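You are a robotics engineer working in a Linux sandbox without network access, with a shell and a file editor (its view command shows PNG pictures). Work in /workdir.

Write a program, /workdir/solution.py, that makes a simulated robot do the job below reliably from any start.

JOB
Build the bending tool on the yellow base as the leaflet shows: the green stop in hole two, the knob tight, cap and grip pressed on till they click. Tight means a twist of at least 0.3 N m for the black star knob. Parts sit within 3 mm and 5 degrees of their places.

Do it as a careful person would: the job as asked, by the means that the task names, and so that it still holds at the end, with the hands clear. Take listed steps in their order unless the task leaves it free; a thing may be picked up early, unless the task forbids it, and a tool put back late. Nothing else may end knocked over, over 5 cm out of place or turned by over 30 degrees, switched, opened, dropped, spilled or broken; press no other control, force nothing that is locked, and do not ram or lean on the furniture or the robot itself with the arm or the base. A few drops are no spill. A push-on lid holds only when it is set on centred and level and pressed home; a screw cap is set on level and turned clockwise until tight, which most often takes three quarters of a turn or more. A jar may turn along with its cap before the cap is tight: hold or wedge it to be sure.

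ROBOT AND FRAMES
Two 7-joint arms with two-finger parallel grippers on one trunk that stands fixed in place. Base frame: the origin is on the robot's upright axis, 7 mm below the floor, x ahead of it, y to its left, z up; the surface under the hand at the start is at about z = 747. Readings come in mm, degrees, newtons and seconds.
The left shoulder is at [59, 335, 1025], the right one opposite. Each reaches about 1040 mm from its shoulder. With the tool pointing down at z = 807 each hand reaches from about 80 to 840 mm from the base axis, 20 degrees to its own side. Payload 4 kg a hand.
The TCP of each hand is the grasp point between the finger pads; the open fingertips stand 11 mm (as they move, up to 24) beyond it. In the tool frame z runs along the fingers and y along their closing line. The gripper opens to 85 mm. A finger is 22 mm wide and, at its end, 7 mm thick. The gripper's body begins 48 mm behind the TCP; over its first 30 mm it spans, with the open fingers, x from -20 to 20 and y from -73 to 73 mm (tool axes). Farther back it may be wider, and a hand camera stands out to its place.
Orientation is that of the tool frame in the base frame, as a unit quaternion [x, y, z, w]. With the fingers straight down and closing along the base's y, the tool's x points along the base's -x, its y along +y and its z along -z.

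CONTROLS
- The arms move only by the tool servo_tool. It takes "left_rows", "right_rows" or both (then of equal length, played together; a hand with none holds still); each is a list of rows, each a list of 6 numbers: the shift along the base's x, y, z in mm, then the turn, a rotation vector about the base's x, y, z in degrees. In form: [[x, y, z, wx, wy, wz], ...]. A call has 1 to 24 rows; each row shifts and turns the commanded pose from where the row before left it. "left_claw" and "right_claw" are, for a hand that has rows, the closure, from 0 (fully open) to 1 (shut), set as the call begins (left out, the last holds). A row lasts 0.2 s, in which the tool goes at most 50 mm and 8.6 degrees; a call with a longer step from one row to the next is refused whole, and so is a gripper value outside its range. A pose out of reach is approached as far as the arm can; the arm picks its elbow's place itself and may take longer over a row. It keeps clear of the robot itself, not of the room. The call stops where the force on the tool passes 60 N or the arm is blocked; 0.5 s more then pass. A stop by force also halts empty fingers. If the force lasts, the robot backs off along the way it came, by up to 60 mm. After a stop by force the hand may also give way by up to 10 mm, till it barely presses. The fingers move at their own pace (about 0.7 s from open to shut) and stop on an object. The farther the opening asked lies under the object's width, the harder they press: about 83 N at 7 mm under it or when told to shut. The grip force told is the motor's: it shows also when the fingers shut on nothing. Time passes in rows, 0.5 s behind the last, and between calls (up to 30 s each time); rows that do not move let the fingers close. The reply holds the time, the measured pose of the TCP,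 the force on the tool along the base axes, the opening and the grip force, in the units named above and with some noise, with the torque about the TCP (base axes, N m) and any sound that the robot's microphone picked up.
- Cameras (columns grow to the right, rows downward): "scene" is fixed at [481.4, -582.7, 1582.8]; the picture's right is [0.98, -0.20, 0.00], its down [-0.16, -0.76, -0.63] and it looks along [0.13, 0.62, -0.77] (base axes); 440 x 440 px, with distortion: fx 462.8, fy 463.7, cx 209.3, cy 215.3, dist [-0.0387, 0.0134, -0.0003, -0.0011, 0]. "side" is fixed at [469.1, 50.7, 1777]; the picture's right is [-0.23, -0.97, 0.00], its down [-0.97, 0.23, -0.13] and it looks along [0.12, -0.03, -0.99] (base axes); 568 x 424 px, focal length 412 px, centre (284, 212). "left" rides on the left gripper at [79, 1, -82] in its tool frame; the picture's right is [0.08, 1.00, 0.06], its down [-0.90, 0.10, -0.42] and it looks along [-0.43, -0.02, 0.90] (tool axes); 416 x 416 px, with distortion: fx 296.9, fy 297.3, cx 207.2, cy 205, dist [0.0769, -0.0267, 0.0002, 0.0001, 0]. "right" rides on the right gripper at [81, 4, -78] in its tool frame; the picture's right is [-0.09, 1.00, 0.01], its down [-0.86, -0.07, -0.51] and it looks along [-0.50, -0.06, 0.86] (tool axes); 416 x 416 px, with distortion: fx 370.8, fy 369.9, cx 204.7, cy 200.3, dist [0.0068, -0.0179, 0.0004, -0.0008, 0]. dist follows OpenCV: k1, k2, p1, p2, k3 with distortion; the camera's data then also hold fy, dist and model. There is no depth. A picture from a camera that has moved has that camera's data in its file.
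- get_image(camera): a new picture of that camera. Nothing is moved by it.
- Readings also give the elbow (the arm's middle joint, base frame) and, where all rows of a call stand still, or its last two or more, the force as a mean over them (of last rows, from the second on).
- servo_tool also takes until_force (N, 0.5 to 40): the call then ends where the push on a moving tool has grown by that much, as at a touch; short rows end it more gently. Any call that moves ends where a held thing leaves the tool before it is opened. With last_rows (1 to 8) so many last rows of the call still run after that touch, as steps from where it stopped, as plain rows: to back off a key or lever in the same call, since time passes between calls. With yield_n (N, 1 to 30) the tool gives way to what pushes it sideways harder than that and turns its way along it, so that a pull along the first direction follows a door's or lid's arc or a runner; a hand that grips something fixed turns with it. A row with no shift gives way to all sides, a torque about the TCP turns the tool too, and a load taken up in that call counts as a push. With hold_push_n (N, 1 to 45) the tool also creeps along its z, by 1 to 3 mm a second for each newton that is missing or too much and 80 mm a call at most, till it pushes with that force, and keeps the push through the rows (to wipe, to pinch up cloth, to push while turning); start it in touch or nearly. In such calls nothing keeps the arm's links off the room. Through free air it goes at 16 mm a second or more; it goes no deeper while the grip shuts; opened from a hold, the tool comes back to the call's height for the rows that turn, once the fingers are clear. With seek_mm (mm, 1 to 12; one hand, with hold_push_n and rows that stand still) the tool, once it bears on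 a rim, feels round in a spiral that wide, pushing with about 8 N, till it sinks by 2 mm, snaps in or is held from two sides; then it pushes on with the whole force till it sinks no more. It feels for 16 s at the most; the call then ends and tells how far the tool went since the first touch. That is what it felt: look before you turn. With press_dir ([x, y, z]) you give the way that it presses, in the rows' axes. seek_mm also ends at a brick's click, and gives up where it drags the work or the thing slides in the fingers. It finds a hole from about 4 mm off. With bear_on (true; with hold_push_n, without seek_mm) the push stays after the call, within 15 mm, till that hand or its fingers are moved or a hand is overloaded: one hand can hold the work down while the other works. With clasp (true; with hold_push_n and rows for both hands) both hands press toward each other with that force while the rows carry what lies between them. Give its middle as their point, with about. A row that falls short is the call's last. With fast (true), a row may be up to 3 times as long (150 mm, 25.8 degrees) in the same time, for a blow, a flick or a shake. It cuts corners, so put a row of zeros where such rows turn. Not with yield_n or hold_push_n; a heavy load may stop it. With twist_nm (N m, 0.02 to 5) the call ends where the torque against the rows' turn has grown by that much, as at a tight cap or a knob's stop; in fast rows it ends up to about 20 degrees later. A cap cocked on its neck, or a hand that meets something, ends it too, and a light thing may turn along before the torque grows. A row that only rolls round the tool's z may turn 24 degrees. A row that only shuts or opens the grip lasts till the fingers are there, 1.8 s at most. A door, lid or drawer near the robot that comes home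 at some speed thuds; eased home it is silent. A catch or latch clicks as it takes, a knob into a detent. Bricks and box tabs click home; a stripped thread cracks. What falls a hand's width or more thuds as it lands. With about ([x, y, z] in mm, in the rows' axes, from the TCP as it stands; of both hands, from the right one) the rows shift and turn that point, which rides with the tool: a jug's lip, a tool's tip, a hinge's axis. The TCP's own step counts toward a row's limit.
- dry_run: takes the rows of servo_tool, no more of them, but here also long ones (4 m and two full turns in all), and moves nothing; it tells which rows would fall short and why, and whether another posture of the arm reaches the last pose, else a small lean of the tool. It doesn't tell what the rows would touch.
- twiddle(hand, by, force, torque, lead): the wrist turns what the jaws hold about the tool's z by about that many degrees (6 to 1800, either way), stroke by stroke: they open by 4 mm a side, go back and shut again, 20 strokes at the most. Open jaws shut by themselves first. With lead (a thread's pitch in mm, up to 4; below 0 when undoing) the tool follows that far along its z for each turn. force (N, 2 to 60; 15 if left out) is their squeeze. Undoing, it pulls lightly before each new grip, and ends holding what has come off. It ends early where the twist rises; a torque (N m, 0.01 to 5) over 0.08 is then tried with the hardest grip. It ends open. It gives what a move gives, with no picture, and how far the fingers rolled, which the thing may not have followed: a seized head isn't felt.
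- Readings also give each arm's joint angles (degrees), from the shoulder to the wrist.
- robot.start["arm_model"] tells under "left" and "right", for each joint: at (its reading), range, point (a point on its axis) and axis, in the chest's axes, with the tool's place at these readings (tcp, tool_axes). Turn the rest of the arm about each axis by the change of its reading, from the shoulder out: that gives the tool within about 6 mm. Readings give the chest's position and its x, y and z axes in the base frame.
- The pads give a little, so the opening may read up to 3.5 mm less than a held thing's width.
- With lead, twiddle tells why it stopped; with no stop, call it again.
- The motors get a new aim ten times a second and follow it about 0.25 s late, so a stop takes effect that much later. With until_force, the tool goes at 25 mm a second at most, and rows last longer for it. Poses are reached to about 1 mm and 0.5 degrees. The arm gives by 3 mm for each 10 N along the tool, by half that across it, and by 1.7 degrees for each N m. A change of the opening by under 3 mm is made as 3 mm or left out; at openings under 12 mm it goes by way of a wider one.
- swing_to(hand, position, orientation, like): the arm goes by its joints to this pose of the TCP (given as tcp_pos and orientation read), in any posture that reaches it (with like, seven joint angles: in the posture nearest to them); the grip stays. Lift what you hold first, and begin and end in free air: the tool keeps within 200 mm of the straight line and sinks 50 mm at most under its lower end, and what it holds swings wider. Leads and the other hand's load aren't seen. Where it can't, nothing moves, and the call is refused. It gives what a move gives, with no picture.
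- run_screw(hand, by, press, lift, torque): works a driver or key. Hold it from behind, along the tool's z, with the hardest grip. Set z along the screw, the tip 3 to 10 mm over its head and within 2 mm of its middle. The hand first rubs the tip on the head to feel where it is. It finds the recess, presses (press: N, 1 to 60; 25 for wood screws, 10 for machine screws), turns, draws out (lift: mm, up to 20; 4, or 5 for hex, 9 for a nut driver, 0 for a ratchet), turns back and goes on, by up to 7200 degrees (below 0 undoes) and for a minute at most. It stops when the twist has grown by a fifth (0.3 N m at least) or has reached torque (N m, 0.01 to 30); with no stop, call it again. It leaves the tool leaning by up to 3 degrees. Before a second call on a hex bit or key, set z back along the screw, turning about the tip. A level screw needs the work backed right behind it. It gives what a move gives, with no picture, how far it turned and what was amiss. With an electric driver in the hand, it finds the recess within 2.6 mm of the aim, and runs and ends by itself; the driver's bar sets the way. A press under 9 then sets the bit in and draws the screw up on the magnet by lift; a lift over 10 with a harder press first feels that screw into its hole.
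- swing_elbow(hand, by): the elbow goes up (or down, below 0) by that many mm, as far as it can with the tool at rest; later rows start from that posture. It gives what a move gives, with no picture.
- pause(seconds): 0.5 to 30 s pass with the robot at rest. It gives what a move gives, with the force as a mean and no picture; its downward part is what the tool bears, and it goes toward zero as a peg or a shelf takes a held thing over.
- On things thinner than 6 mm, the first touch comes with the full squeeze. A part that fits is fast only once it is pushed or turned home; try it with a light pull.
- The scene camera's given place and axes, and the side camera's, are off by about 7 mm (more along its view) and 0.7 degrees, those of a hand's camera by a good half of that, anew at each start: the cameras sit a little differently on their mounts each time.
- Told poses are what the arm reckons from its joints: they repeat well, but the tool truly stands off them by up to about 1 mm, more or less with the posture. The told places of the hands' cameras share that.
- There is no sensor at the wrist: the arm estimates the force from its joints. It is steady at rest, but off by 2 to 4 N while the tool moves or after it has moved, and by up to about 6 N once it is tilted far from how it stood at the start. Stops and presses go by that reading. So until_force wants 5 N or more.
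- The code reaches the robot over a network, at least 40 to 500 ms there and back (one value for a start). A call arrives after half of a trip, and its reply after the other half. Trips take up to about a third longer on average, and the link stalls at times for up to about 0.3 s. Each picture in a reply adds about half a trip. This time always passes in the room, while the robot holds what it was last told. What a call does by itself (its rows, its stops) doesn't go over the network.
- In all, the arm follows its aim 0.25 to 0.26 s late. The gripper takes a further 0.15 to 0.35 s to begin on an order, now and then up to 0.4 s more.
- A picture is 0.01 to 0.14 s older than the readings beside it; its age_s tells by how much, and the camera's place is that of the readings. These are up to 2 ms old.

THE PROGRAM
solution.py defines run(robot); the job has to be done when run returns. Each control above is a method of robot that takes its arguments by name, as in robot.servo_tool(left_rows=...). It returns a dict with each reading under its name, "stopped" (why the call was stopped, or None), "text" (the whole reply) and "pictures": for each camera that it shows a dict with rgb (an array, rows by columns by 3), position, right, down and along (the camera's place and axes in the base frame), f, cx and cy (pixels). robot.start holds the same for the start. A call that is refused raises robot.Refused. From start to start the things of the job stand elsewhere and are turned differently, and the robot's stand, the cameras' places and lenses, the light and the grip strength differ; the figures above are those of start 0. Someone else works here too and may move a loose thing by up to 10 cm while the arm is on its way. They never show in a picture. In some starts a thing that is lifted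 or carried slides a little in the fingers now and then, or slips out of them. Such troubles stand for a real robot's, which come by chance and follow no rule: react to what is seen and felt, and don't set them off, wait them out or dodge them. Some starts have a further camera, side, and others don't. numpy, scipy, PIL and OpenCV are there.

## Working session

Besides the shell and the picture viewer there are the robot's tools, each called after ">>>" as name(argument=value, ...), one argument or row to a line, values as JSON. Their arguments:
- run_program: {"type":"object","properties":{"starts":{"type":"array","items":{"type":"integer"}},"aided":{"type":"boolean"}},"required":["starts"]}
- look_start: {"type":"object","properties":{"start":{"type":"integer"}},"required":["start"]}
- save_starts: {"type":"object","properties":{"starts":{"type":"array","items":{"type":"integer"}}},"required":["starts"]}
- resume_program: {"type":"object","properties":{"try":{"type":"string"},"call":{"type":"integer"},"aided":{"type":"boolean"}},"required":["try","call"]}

Start 0 reads:
t: 0.0
left_tcp_pos: [491.0, 232.2, 1043.0]
left_orientation: [0.001, 1.0, 0.0, 0.0]
left_ft_force: [0.0, 0.0, 0.0]
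left_torque: [0.0, 0.0, 0.0]
left_gripper_width: 85.3
left_grip_force: 0.0
left_joint angles: [-8.6, 21.8, -31.2, 83.4, 11.4, 77.9, 156.9]
left_elbow: [210.0, 359.0, 1416.9]
right_tcp_pos: [425.5, -174.7, 1108.9]
right_orientation: [0.001, 1.0, 0.0, 0.0]
right_ft_force: [0.0, 0.0, 0.0]
right_torque: [0.0, 0.0, 0.0]
right_gripper_width: 85.3
right_grip_force: 0.1
right_joint angles: [-13.4, 17.3, -50.4, 80.8, 13.3, 87.9, 143.8]
right_elbow: [174.7, -364.9, 1428.0]
chest position: [-0.2, -0.1, 1024.7]
chest axes: [[1.0, -0.0004, 0.0], [0.0004, 1.0, 0.0], [0.0, 0.0, 1.0]]
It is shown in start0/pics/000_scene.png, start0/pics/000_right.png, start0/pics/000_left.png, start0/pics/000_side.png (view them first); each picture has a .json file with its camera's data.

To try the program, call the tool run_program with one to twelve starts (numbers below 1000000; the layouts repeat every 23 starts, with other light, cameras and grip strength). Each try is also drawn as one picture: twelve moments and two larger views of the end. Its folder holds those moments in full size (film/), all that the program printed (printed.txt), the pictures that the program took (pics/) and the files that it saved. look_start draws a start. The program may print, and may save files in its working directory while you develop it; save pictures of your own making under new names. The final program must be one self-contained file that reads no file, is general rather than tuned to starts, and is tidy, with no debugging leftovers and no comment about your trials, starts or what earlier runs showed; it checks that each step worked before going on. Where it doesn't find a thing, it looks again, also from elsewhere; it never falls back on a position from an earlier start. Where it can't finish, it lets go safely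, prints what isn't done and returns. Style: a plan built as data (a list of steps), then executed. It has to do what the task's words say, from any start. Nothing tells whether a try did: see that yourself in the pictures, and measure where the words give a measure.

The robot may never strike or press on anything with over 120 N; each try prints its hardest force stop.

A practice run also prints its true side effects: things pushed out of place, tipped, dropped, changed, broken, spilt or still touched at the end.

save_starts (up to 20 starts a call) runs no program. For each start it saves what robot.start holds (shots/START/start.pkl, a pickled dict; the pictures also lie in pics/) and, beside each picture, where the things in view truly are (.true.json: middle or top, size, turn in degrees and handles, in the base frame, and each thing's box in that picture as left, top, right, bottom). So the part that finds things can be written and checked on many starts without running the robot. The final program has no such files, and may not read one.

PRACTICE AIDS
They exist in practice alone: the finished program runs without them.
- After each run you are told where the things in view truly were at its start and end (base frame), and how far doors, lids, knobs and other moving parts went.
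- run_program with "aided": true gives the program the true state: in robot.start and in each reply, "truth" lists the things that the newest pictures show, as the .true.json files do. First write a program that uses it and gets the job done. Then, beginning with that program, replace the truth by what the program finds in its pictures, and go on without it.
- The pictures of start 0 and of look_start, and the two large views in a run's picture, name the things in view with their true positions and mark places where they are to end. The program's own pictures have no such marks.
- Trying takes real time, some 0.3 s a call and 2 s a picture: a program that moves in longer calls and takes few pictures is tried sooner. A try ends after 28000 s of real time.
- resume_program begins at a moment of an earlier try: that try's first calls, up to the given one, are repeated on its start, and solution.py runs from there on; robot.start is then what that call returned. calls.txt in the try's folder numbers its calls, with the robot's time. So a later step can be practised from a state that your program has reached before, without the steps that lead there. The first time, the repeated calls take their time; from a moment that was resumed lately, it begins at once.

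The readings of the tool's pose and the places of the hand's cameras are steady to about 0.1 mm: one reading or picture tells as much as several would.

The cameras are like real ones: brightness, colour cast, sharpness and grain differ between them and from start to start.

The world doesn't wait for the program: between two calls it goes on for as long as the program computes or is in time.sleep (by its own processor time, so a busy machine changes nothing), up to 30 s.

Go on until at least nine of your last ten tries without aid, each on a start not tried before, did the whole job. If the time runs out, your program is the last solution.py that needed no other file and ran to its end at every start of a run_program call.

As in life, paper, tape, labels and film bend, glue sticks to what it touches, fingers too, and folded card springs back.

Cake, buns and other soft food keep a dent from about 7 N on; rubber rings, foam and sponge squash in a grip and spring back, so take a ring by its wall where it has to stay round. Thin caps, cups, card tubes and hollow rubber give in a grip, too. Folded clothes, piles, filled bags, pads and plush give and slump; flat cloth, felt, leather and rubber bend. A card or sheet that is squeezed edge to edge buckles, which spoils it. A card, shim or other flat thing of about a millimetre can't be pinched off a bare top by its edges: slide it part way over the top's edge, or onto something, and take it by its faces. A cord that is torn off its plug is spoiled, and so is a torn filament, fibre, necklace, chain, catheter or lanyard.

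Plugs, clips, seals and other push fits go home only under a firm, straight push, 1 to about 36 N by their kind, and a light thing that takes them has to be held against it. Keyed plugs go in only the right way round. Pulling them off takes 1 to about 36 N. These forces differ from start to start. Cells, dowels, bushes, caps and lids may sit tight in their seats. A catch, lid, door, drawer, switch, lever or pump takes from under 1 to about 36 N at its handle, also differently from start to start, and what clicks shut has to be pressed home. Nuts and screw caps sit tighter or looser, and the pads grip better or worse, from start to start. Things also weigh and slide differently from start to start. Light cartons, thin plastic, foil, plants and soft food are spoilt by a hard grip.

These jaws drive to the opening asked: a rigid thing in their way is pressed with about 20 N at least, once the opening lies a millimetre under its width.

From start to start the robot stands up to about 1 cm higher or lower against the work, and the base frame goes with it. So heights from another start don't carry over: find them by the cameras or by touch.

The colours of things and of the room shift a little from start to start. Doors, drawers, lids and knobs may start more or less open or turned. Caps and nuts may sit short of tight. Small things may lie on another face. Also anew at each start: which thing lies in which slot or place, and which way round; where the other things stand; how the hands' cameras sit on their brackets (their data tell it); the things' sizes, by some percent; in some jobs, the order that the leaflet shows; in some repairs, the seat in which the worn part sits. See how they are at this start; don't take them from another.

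```bash
cd /workdir; ls -laR . | head -50; cat start0/pics/*.json; nproc; python3 -c "import cv2, scipy, numpy; print(cv2.__version__, scipy.__version__, numpy.__version__)"
```

```text
.:
total 16
drwxr-xr-x  4 agent agent 4096 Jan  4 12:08 .
drwxr-xr-x 22 root  root  4096 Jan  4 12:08 ..
drwxr-xr-x  2 agent agent 4096 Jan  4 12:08 pics
drwxr-xr-x  3 agent agent 4096 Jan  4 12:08 start0

./pics:
total 8
drwxr-xr-x 2 agent agent 4096 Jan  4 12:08 .
drwxr-xr-x 4 agent agent 4096 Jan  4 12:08 ..

./start0:
total 12
drwxr-xr-x 3 agent agent 4096 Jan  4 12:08 .
drwxr-xr-x 4 agent agent 4096 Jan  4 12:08 ..
drwxr-xr-x 2 agent agent 4096 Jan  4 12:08 pics

./start0/pics:
total 1164
drwxr-xr-x 2 agent agent   4096 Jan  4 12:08 .
drwxr-xr-x 3 agent agent   4096 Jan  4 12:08 ..
-rw-r--r-- 1 agent agent    275 Jan  1  1970 000_left.json
-rw-r--r-- 1 agent agent 266402 Jan  1  1970 000_left.png
-rw-r--r-- 1 agent agent    276 Jan  1  1970 000_right.json
-rw-r--r-- 1 agent agent 234557 Jan  1  1970 000_right.png
-rw-r--r-- 1 agent agent    276 Jan  1  1970 000_scene.json
-rw-r--r-- 1 agent agent 293931 Jan  1  1970 000_scene.png
-rw-r--r-- 1 agent agent    196 Jan  1  1970 000_side.json
-rw-r--r-- 1 agent agent 361233 Jan  1  1970 000_side.png
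{"position": [412.8, 232.8, 1125.5], "right": [-0.0768, 0.9952, -0.0613], "down": [0.9006, 0.0956, 0.4241], "along": [0.4278, -0.0226, -0.9036], "f": 296.9, "cx": 207.2, "cy": 205.0, "fy": 297.3, "dist": [0.0769, -0.0267, 0.0002, 0.0001, 0], "model": "radial", "age_s": 0.04}{"position": [344.6, -169.4, 1186.2], "right": [0.0929, 0.9955, -0.0145], "down": [0.858, -0.0726, 0.5085], "along": [0.5052, -0.0597, -0.861], "f": 370.8, "cx": 204.7, "cy": 200.3, "fy": 369.9, "dist": [0.0068, -0.0179, 0.0004, -0.0008, 0], "model": "radial", "age_s": 0.013}{"position": [481.4, -582.7, 1582.8], "right": [0.9792, -0.2029, 0.0], "down": [-0.157, -0.7576, -0.6335], "along": [0.1285, 0.6203, -0.7737], "f": 462.8, "cx": 209.3, "cy": 215.3, "fy": 463.7, "dist": [-0.0387, 0.0134, -0.0003, -0.0011, 0], "model": "radial", "age_s": 0.065}{"position": [469.1, 50.7, 1777.0], "right": [-0.2289, -0.9734, 0.0], "down": [-0.9655, 0.2271, -0.1278], "along": [0.1244, -0.0293, -0.9918], "f": 411.8, "cx": 284.0, "cy": 212.0, "age_s": 0.072}2
4.12.0 1.16.1 2.3.5
```

View /workdir/start0/pics/000_scene.png

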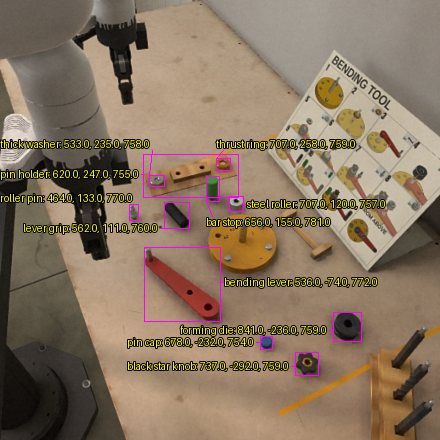

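View /workdir/start0/pics/000_right.png

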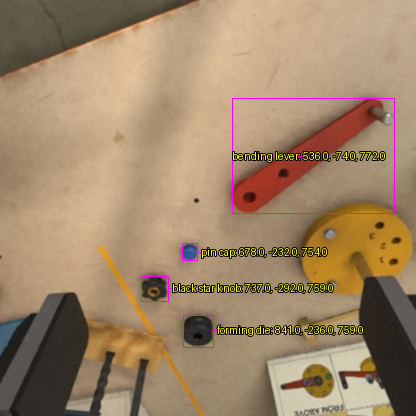

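View /workdir/start0/pics/000_left.png

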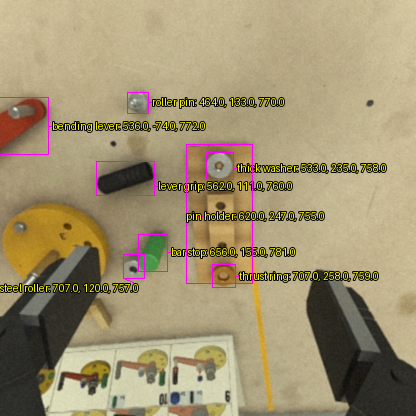

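View /workdir/start0/pics/000_side.png

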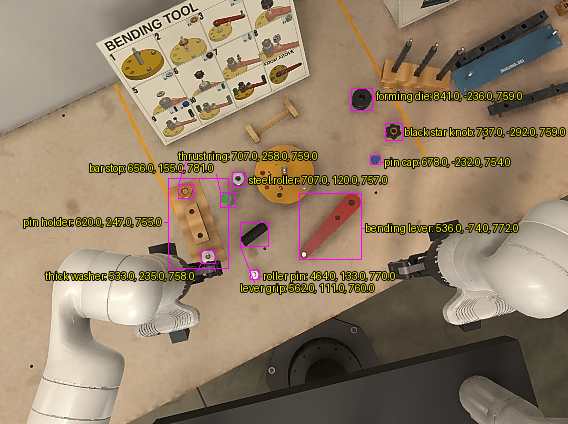

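>>> save_starts(
  starts=[0,1,2,3,4,5,6,7,8,9,10,11],
)

```text
shots/0: start.pkl, pics/000_scene.true.json, pics/000_right.true.json, pics/000_left.true.json, pics/000_side.true.json
shots/1: start.pkl, pics/000_scene.true.json, pics/000_right.true.json, pics/000_left.true.json, pics/000_side.true.json
shots/2: start.pkl, pics/000_scene.true.json, pics/000_right.true.json, pics/000_left.true.json, pics/000_side.true.json
shots/3: start.pkl, pics/000_scene.true.json, pics/000_right.true.json, pics/000_left.true.json, pics/000_side.true.json
shots/4: start.pkl, pics/000_scene.true.json, pics/000_right.true.json, pics/000_left.true.json, pics/000_side.true.json
shots/5: start.pkl, pics/000_scene.true.json, pics/000_right.true.json, pics/000_left.true.json, pics/000_side.true.json
shots/6: start.pkl, pics/000_scene.true.json, pics/000_right.true.json, pics/000_left.true.json, pics/000_side.true.json
shots/7: start.pkl, pics/000_scene.true.json, pics/000_right.true.json, pics/000_left.true.json, pics/000_side.true.json
shots/8: start.pkl, pics/000_scene.true.json, pics/000_right.true.json, pics/000_left.true.json, pics/000_side.true.json
shots/9: start.pkl, pics/000_scene.true.json, pics/000_right.true.json, pics/000_left.true.json, pics/000_side.true.json
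shots/10: start.pkl, pics/000_scene.true.json, pics/000_right.true.json, pics/000_left.true.json, pics/000_side.true.json
shots/11: start.pkl, pics/000_scene.true.json, pics/000_right.true.json, pics/000_left.true.json, pics/000_side.true.json
```

```bash
cd /workdir; ls shots/0/pics; python3 -c "
import json
for t in json.load(open('shots/0/pics/000_side.true.json')): print(t)
" || cat shots/0/pics/000_side.true.json; python3 -c "
import pickle
s=pickle.load(open('shots/0/start.pkl','rb'))
for k,v in s.items():
    if k=='pictures':
        for c,p in v.items(): print(c,{a:(b if a!='rgb' else b.shape) for a,b in p.items()})
    else: print(k,repr(v))
"
```

```text
000_left.json
000_left.png
000_left.true.json
000_right.json
000_right.png
000_right.true.json
000_scene.json
000_scene.png
000_scene.true.json
000_side.json
000_side.png
000_side.true.json
time_s
things
stopped None
text 't: 0.0\nleft_tcp_pos: [491.0, 232.2, 1043.0]\nleft_orientation: [0.001, 1.0, 0.0, 0.0]\nleft_ft_force: [0.0, 0.0, 0.0]\nleft_torque: [0.0, 0.0, 0.0]\nleft_gripper_width: 85.3\nleft_grip_force: 0.0\nleft_joint angles: [-8.6, 21.8, -31.2, 83.4, 11.4, 77.9, 156.9]\nleft_elbow: [210.0, 359.0, 1416.9]\nright_tcp_pos: [425.5, -174.7, 1108.9]\nright_orientation: [0.001, 1.0, 0.0, 0.0]\nright_ft_force: [0.0, 0.0, 0.0]\nright_torque: [0.0, 0.0, 0.0]\nright_gripper_width: 85.3\nright_grip_force: 0.1\nright_joint angles: [-13.4, 17.3, -50.4, 80.8, 13.3, 87.9, 143.8]\nright_elbow: [174.7, -364.9, 1428.0]\nchest position: [-0.2, -0.1, 1024.7]\nchest axes: [[1.0, -0.0004, 0.0], [0.0004, 1.0, 0.0], [0.0, 0.0, 1.0]]'
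t 0.0
left_tcp_pos [491.0, 232.2, 1043.0]
left_orientation [0.001, 1.0, 0.0, 0.0]
left_ft_force [0.0, 0.0, 0.0]
left_torque [0.0, 0.0, 0.0]
left_gripper_width 85.3
left_grip_force 0.0
left_joint angles [-8.6, 21.8, -31.2, 83.4, 11.4, 77.9, 156.9]
left_elbow [210.0, 359.0, 1416.9]
right_tcp_pos [425.5, -174.7, 1108.9]
right_orientation [0.001, 1.0, 0.0, 0.0]
right_ft_force [0.0, 0.0, 0.0]
right_torque [0.0, 0.0, 0.0]
right_gripper_width 85.3
right_grip_force 0.1
right_joint angles [-13.4, 17.3, -50.4, 80.8, 13.3, 87.9, 143.8]
right_elbow [174.7, -364.9, 1428.0]
chest position [-0.2, -0.1, 1024.7]
chest axes [[1.0, -0.0004, 0.0], [0.0004, 1.0, 0.0], [0.0, 0.0, 1.0]]
scene {'position': array([ 481.4, -582.7, 1582.8]), 'right': array([ 0.9792, -0.2029,  0.    ]), 'down': array([-0.157 , -0.7576, -0.6335]), 'along': array([ 0.1285,  0.6203, -0.7737]), 'f': 462.8, 'cx': 209.3, 'cy': 215.3, 'fy': 463.7, 'dist': array([-0.0387,  0.0134, -0.0003, -0.0011,  0.    ]), 'model': 'radial', 'age_s': 0.065, 'rgb': (440, 440, 3)}
right {'position': array([ 344.6, -169.4, 1186.2]), 'right': array([ 0.0929,  0.9955, -0.0145]), 'down': array([ 0.858 , -0.0726,  0.5085]), 'along': array([ 0.5052, -0.0597, -0.861 ]), 'f': 370.8, 'cx': 204.7, 'cy': 200.3, 'fy': 369.9, 'dist': array([ 0.0068, -0.0179,  0.0004, -0.0008,  0.    ]), 'model': 'radial', 'age_s': 0.013, 'rgb': (416, 416, 3)}
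left {'position': array([ 412.8,  232.8, 1125.5]), 'right': array([-0.0768,  0.9952, -0.0613]), 'down': array([0.9006, 0.0956, 0.4241]), 'along': array([ 0.4278, -0.0226, -0.9036]), 'f': 296.9, 'cx': 207.2, 'cy': 205.0, 'fy': 297.3, 'dist': array([ 0.0769, -0.0267,  0.0002,  0.0001,  0.    ]), 'model': 'radial', 'age_s': 0.04, 'rgb': (416, 416, 3)}
side {'position': array([ 469.1,   50.7, 1777. ]), 'right': array([-0.2289, -0.9734,  0.    ]), 'down': array([-0.9655,  0.2271, -0.1278]), 'along': array([ 0.1244, -0.0293, -0.9918]), 'f': 411.8, 'cx': 284.0, 'cy': 212.0, 'age_s': 0.072, 'rgb': (424, 568, 3)}
arm_model {'left': {'at': [-8.65, 21.77, -31.23, 83.44, 11.4, 77.92, 156.94], 'range': [[-175.0, 175.0], [-126.0, 126.0], [-175.0, 175.0], [2.0, 145.0], [-175.0, 175.0], [-117.0, 117.0], [-175.0, 175.0]], 'point': [[60.0, 330.0, -128.4], [59.2, 335.3, 0.0], [135.4, 353.3, 195.4], [210.3, 359.2, 392.0], [395.5, 273.3, 349.7], [490.7, 232.4, 327.5], [490.8, 232.4, 160.1]], 'axis': [[0.0, 0.0, -1.0], [-0.1503, 0.9886, 0.0], [0.3667, 0.0557, 0.9287], [0.3475, 0.9178, -0.1923], [0.8993, -0.3842, -0.209], [0.3931, 0.9195, 0.001], [0.0008, 0.0007, -1.0]], 'slides': [False, False, False, False, False, False, False], 'tcp': [490.9, 232.5, 18.0], 'tool_axes': [[-1.0, 0.0015, -0.0008], [0.0015, 1.0, 0.0007], [0.0008, 0.0007, -1.0]]}, 'right': {'at': [-13.36, 17.31, -50.37, 80.83, 13.28, 87.95, 143.79], 'range': [[-175.0, 175.0], [-126.0, 126.0], [-175.0, 175.0], [2.0, 145.0], [-175.0, 175.0], [-117.0, 117.0], [-175.0, 175.0]], 'point': [[60.0, -330.0, -128.4], [58.8, -335.2, 0.0], [118.2, -355.9, 200.8], [175.5, -365.3, 403.2], [340.0, -237.3, 397.3], [425.4, -174.7, 393.5], [425.4, -174.5, 226.1]], 'axis': [[0.0, 0.0, 1.0], [0.2311, 0.9729, 0.0], [-0.2895, 0.0688, -0.9547], [-0.568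, 0.7905, 0.2292], [-0.8067, -0.5899, 0.0352], [-0.5903, 0.8072, -0.0003], [-0.0007, -0.0001, 1.0]], 'slides': [False, False, False, False, False, False, False], 'tcp': [425.5, -174.5, 84.0], 'tool_axes': [[-1.0, 0.0005, -0.0007], [0.0005, 1.0, 0.0001], [0.0007, 0.0001, -1.0]]}}
```

>>> save_starts(
  starts=[12,13,14,15,16,17,18,19,20,21,22],
)

```text
shots/12: start.pkl, pics/000_scene.true.json, pics/000_right.true.json, pics/000_left.true.json, pics/000_side.true.json
shots/13: start.pkl, pics/000_scene.true.json, pics/000_right.true.json, pics/000_left.true.json, pics/000_side.true.json
shots/14: start.pkl, pics/000_scene.true.json, pics/000_right.true.json, pics/000_left.true.json, pics/000_side.true.json
shots/15: start.pkl, pics/000_scene.true.json, pics/000_right.true.json, pics/000_left.true.json, pics/000_side.true.json
shots/16: start.pkl, pics/000_scene.true.json, pics/000_right.true.json, pics/000_left.true.json, pics/000_side.true.json
shots/17: start.pkl, pics/000_scene.true.json, pics/000_right.true.json, pics/000_left.true.json, pics/000_side.true.json
shots/18: start.pkl, pics/000_scene.true.json, pics/000_right.true.json, pics/000_left.true.json, pics/000_side.true.json
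shots/19: start.pkl, pics/000_scene.true.json, pics/000_right.true.json, pics/000_left.true.json, pics/000_side.true.json
shots/20: start.pkl, pics/000_scene.true.json, pics/000_right.true.json, pics/000_left.true.json, pics/000_side.true.json
shots/21: start.pkl, pics/000_scene.true.json, pics/000_right.true.json, pics/000_left.true.json, pics/000_side.true.json
shots/22: start.pkl, pics/000_scene.true.json, pics/000_right.true.json, pics/000_left.true.json, pics/000_side.true.json
```

```bash
cd /workdir; python3 -c "
import json
for s in (0,1):
  d=json.load(open(f'shots/{s}/pics/000_side.true.json'))
  for t in d['things']: print(t)
"
python3 -c "
from PIL import Image
for g in range(0,24,6):
  im=Image.new('RGB',(568*3,424*2))
  for i in range(6):
    if g+i<23: im.paste(Image.open(f'shots/{g+i}/pics/000_side.png'),(568*(i%3),424*(i//3)))
  im.save(f'pics/side{g}.png')
"
```

```text
{'name': 'bar stop', 'centre': [656.0, 155.0, 781.0], 'size': [28.0, 28.0, 68.0], 'yaw': 162.0, 'tilt': 0, 'foot_top_z': [747.0, 815.0], 'box': [220, 192, 235, 207]}
{'name': 'thrust ring', 'centre': [707.0, 258.0, 759.0], 'size': [36.0, 36.0, 8.0], 'yaw': -24.0, 'tilt': 0, 'foot_top_z': [755.0, 763.0], 'box': [178, 184, 193, 198]}
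{'name': 'bending lever', 'centre': [536.0, -74.0, 772.0], 'size': [210.0, 44.0, 62.0], 'yaw': 124.0, 'tilt': 5, 'foot_top_z': [733.0, 812.0], 'box': [299, 193, 361, 259]}
{'name': 'forming die', 'centre': [841.0, -236.0, 759.0], 'size': [50.0, 50.0, 24.0], 'yaw': 95.0, 'tilt': 0, 'foot_top_z': [747.0, 771.0], 'box': [351, 88, 372, 110]}
{'name': 'thick washer', 'centre': [533.0, 235.0, 758.0], 'size': [34.0, 34.0, 6.0], 'yaw': 81.0, 'tilt': 0, 'foot_top_z': [755.0, 761.0], 'box': [201, 250, 215, 263]}
{'name': 'roller pin', 'centre': [464.0, 133.0, 770.0], 'size': [22.0, 22.0, 47.0], 'yaw': -91.0, 'tilt': 0, 'foot_top_z': [747.0, 794.0], 'box': [250, 270, 259, 279]}
{'name': 'steel roller', 'centre': [707.0, 120.0, 757.0], 'size': [32.0, 32.0, 20.0], 'yaw': -69.0, 'tilt': 0, 'foot_top_z': [747.0, 767.0], 'box': [232, 172, 245, 186]}
{'name': 'black star knob', 'centre': [737.0, -292.0, 759.0], 'size': [42.0, 37.0, 24.0], 'yaw': -63.0, 'tilt': 0, 'foot_top_z': [747.0, 771.0], 'box': [385, 123, 402, 140]}
{'name': 'pin cap', 'centre': [678.0, -232.0, 754.0], 'size': [22.0, 22.0, 14.0], 'yaw': -154.0, 'tilt': 0, 'foot_top_z': [747.0, 761.0], 'box': [370, 155, 380, 164]}
{'name': 'lever grip', 'centre': [562.0, 111.0, 760.0], 'size': [26.0, 26.0, 72.0], 'yaw': -66.0, 'tilt': 90, 'foot_top_z': [747.0, 773.0], 'box': [240, 222, 268, 246]}
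{'name': 'pin holder', 'centre': [620.0, 247.0, 755.0], 'size': [84.0, 224.0, 17.0], 'yaw': -82.0, 'tilt': 0, 'foot_top_z': [747.0, 764.0], 'box': [168, 178, 228, 268]}
{'name': 'bar stop', 'centre': [462.0, 138.0, 770.0], 'size': [28.0, 28.0, 67.0], 'yaw': -176.0, 'tilt': 0, 'foot_top_z': [736.0, 803.0], 'box': [314, 261, 329, 274]}
{'name': 'thrust ring', 'centre': [706.0, 329.0, 748.0], 'size': [36.0, 36.0, 8.0], 'yaw': -73.0, 'tilt': 0, 'foot_top_z': [744.0, 752.0], 'box': [180, 300, 197, 317]}
{'name': 'bending lever', 'centre': [676.0, -126.0, 761.0], 'size': [207.0, 43.0, 61.0], 'yaw': -160.0, 'tilt': 5, 'foot_top_z': [722.0, 800.0], 'box': [228, 116, 317, 136]}
{'name': 'forming die', 'centre': [597.0, 422.0, 748.0], 'size': [49.0, 49.0, 24.0], 'yaw': 53.0, 'tilt': 0, 'foot_top_z': [736.0, 760.0], 'box': [207, 354, 230, 379]}
{'name': 'thick washer', 'centre': [540.0, 277.0, 747.0], 'size': [34.0, 34.0, 6.0], 'yaw': 122.0, 'tilt': 0, 'foot_top_z': [744.0, 750.0], 'box': [259, 305, 274, 321]}
{'name': 'roller pin', 'centre': [729.0, 214.0, 759.0], 'size': [22.0, 22.0, 46.0], 'yaw': 115.0, 'tilt': 0, 'foot_top_z': [736.0, 782.0], 'box': [193, 252, 203, 261]}
{'name': 'steel roller', 'centre': [515.0, 57.0, 746.0], 'size': [32.0, 32.0, 20.0], 'yaw': -178.0, 'tilt': 0, 'foot_top_z': [736.0, 756.0], 'box': [304, 218, 318, 232]}
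{'name': 'black star knob', 'centre': [490.0, -104.0, 748.0], 'size': [42.0, 37.0, 24.0], 'yaw': -87.0, 'tilt': 0, 'foot_top_z': [736.0, 760.0], 'box': [336, 154, 355, 172]}
{'name': 'pin cap', 'centre': [749.0, -267.0, 743.0], 'size': [22.0, 22.0, 14.0], 'yaw': 88.0, 'tilt': 0, 'foot_top_z': [736.0, 750.0], 'box': [261, 57, 270, 68]}
{'name': 'lever grip', 'centre': [556.0, -54.0, 749.0], 'size': [26.0, 26.0, 71.0], 'yaw': 104.0, 'tilt': 90, 'foot_top_z': [736.0, 762.0], 'box': [304, 157, 318, 190]}
{'name': 'plain baluster', 'centre': [691.0, -368.0, 827.0], 'size': [12.0, 12.0, 172.0], 'yaw': -96.0, 'tilt': 0, 'foot_top_z': [741.0, 913.0], 'box': [300, 0, 310, 32]}
{'name': 'twisted baluster', 'centre': [749.0, -373.0, 827.0], 'size': [15.0, 15.0, 172.0], 'yaw': -96.0, 'tilt': 0, 'foot_top_z': [741.0, 913.0], 'box': [278, 0, 285, 22]}
{'name': 'plain baluster', 'centre': [807.0, -379.0, 827.0], 'size': [12.0, 12.0, 172.0], 'yaw': -96.0, 'tilt': 0, 'foot_top_z': [741.0, 913.0], 'box': [255, 0, 263, 11]}
{'name': 'pin holder', 'centre': [623.0, 303.0, 744.0], 'size': [83.0, 221.0, 17.0], 'yaw': -73.0, 'tilt': 0, 'foot_top_z': [736.0, 753.0], 'box': [178, 289, 278, 332]}
{'name': 'bar stand', 'centre': [749.0, -373.0, 751.0], 'size': [76.0, 170.0, 30.0], 'yaw': -96.0, 'tilt': 0, 'foot_top_z': [736.0, 766.0], 'box': [243, 0, 320, 52]}
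```

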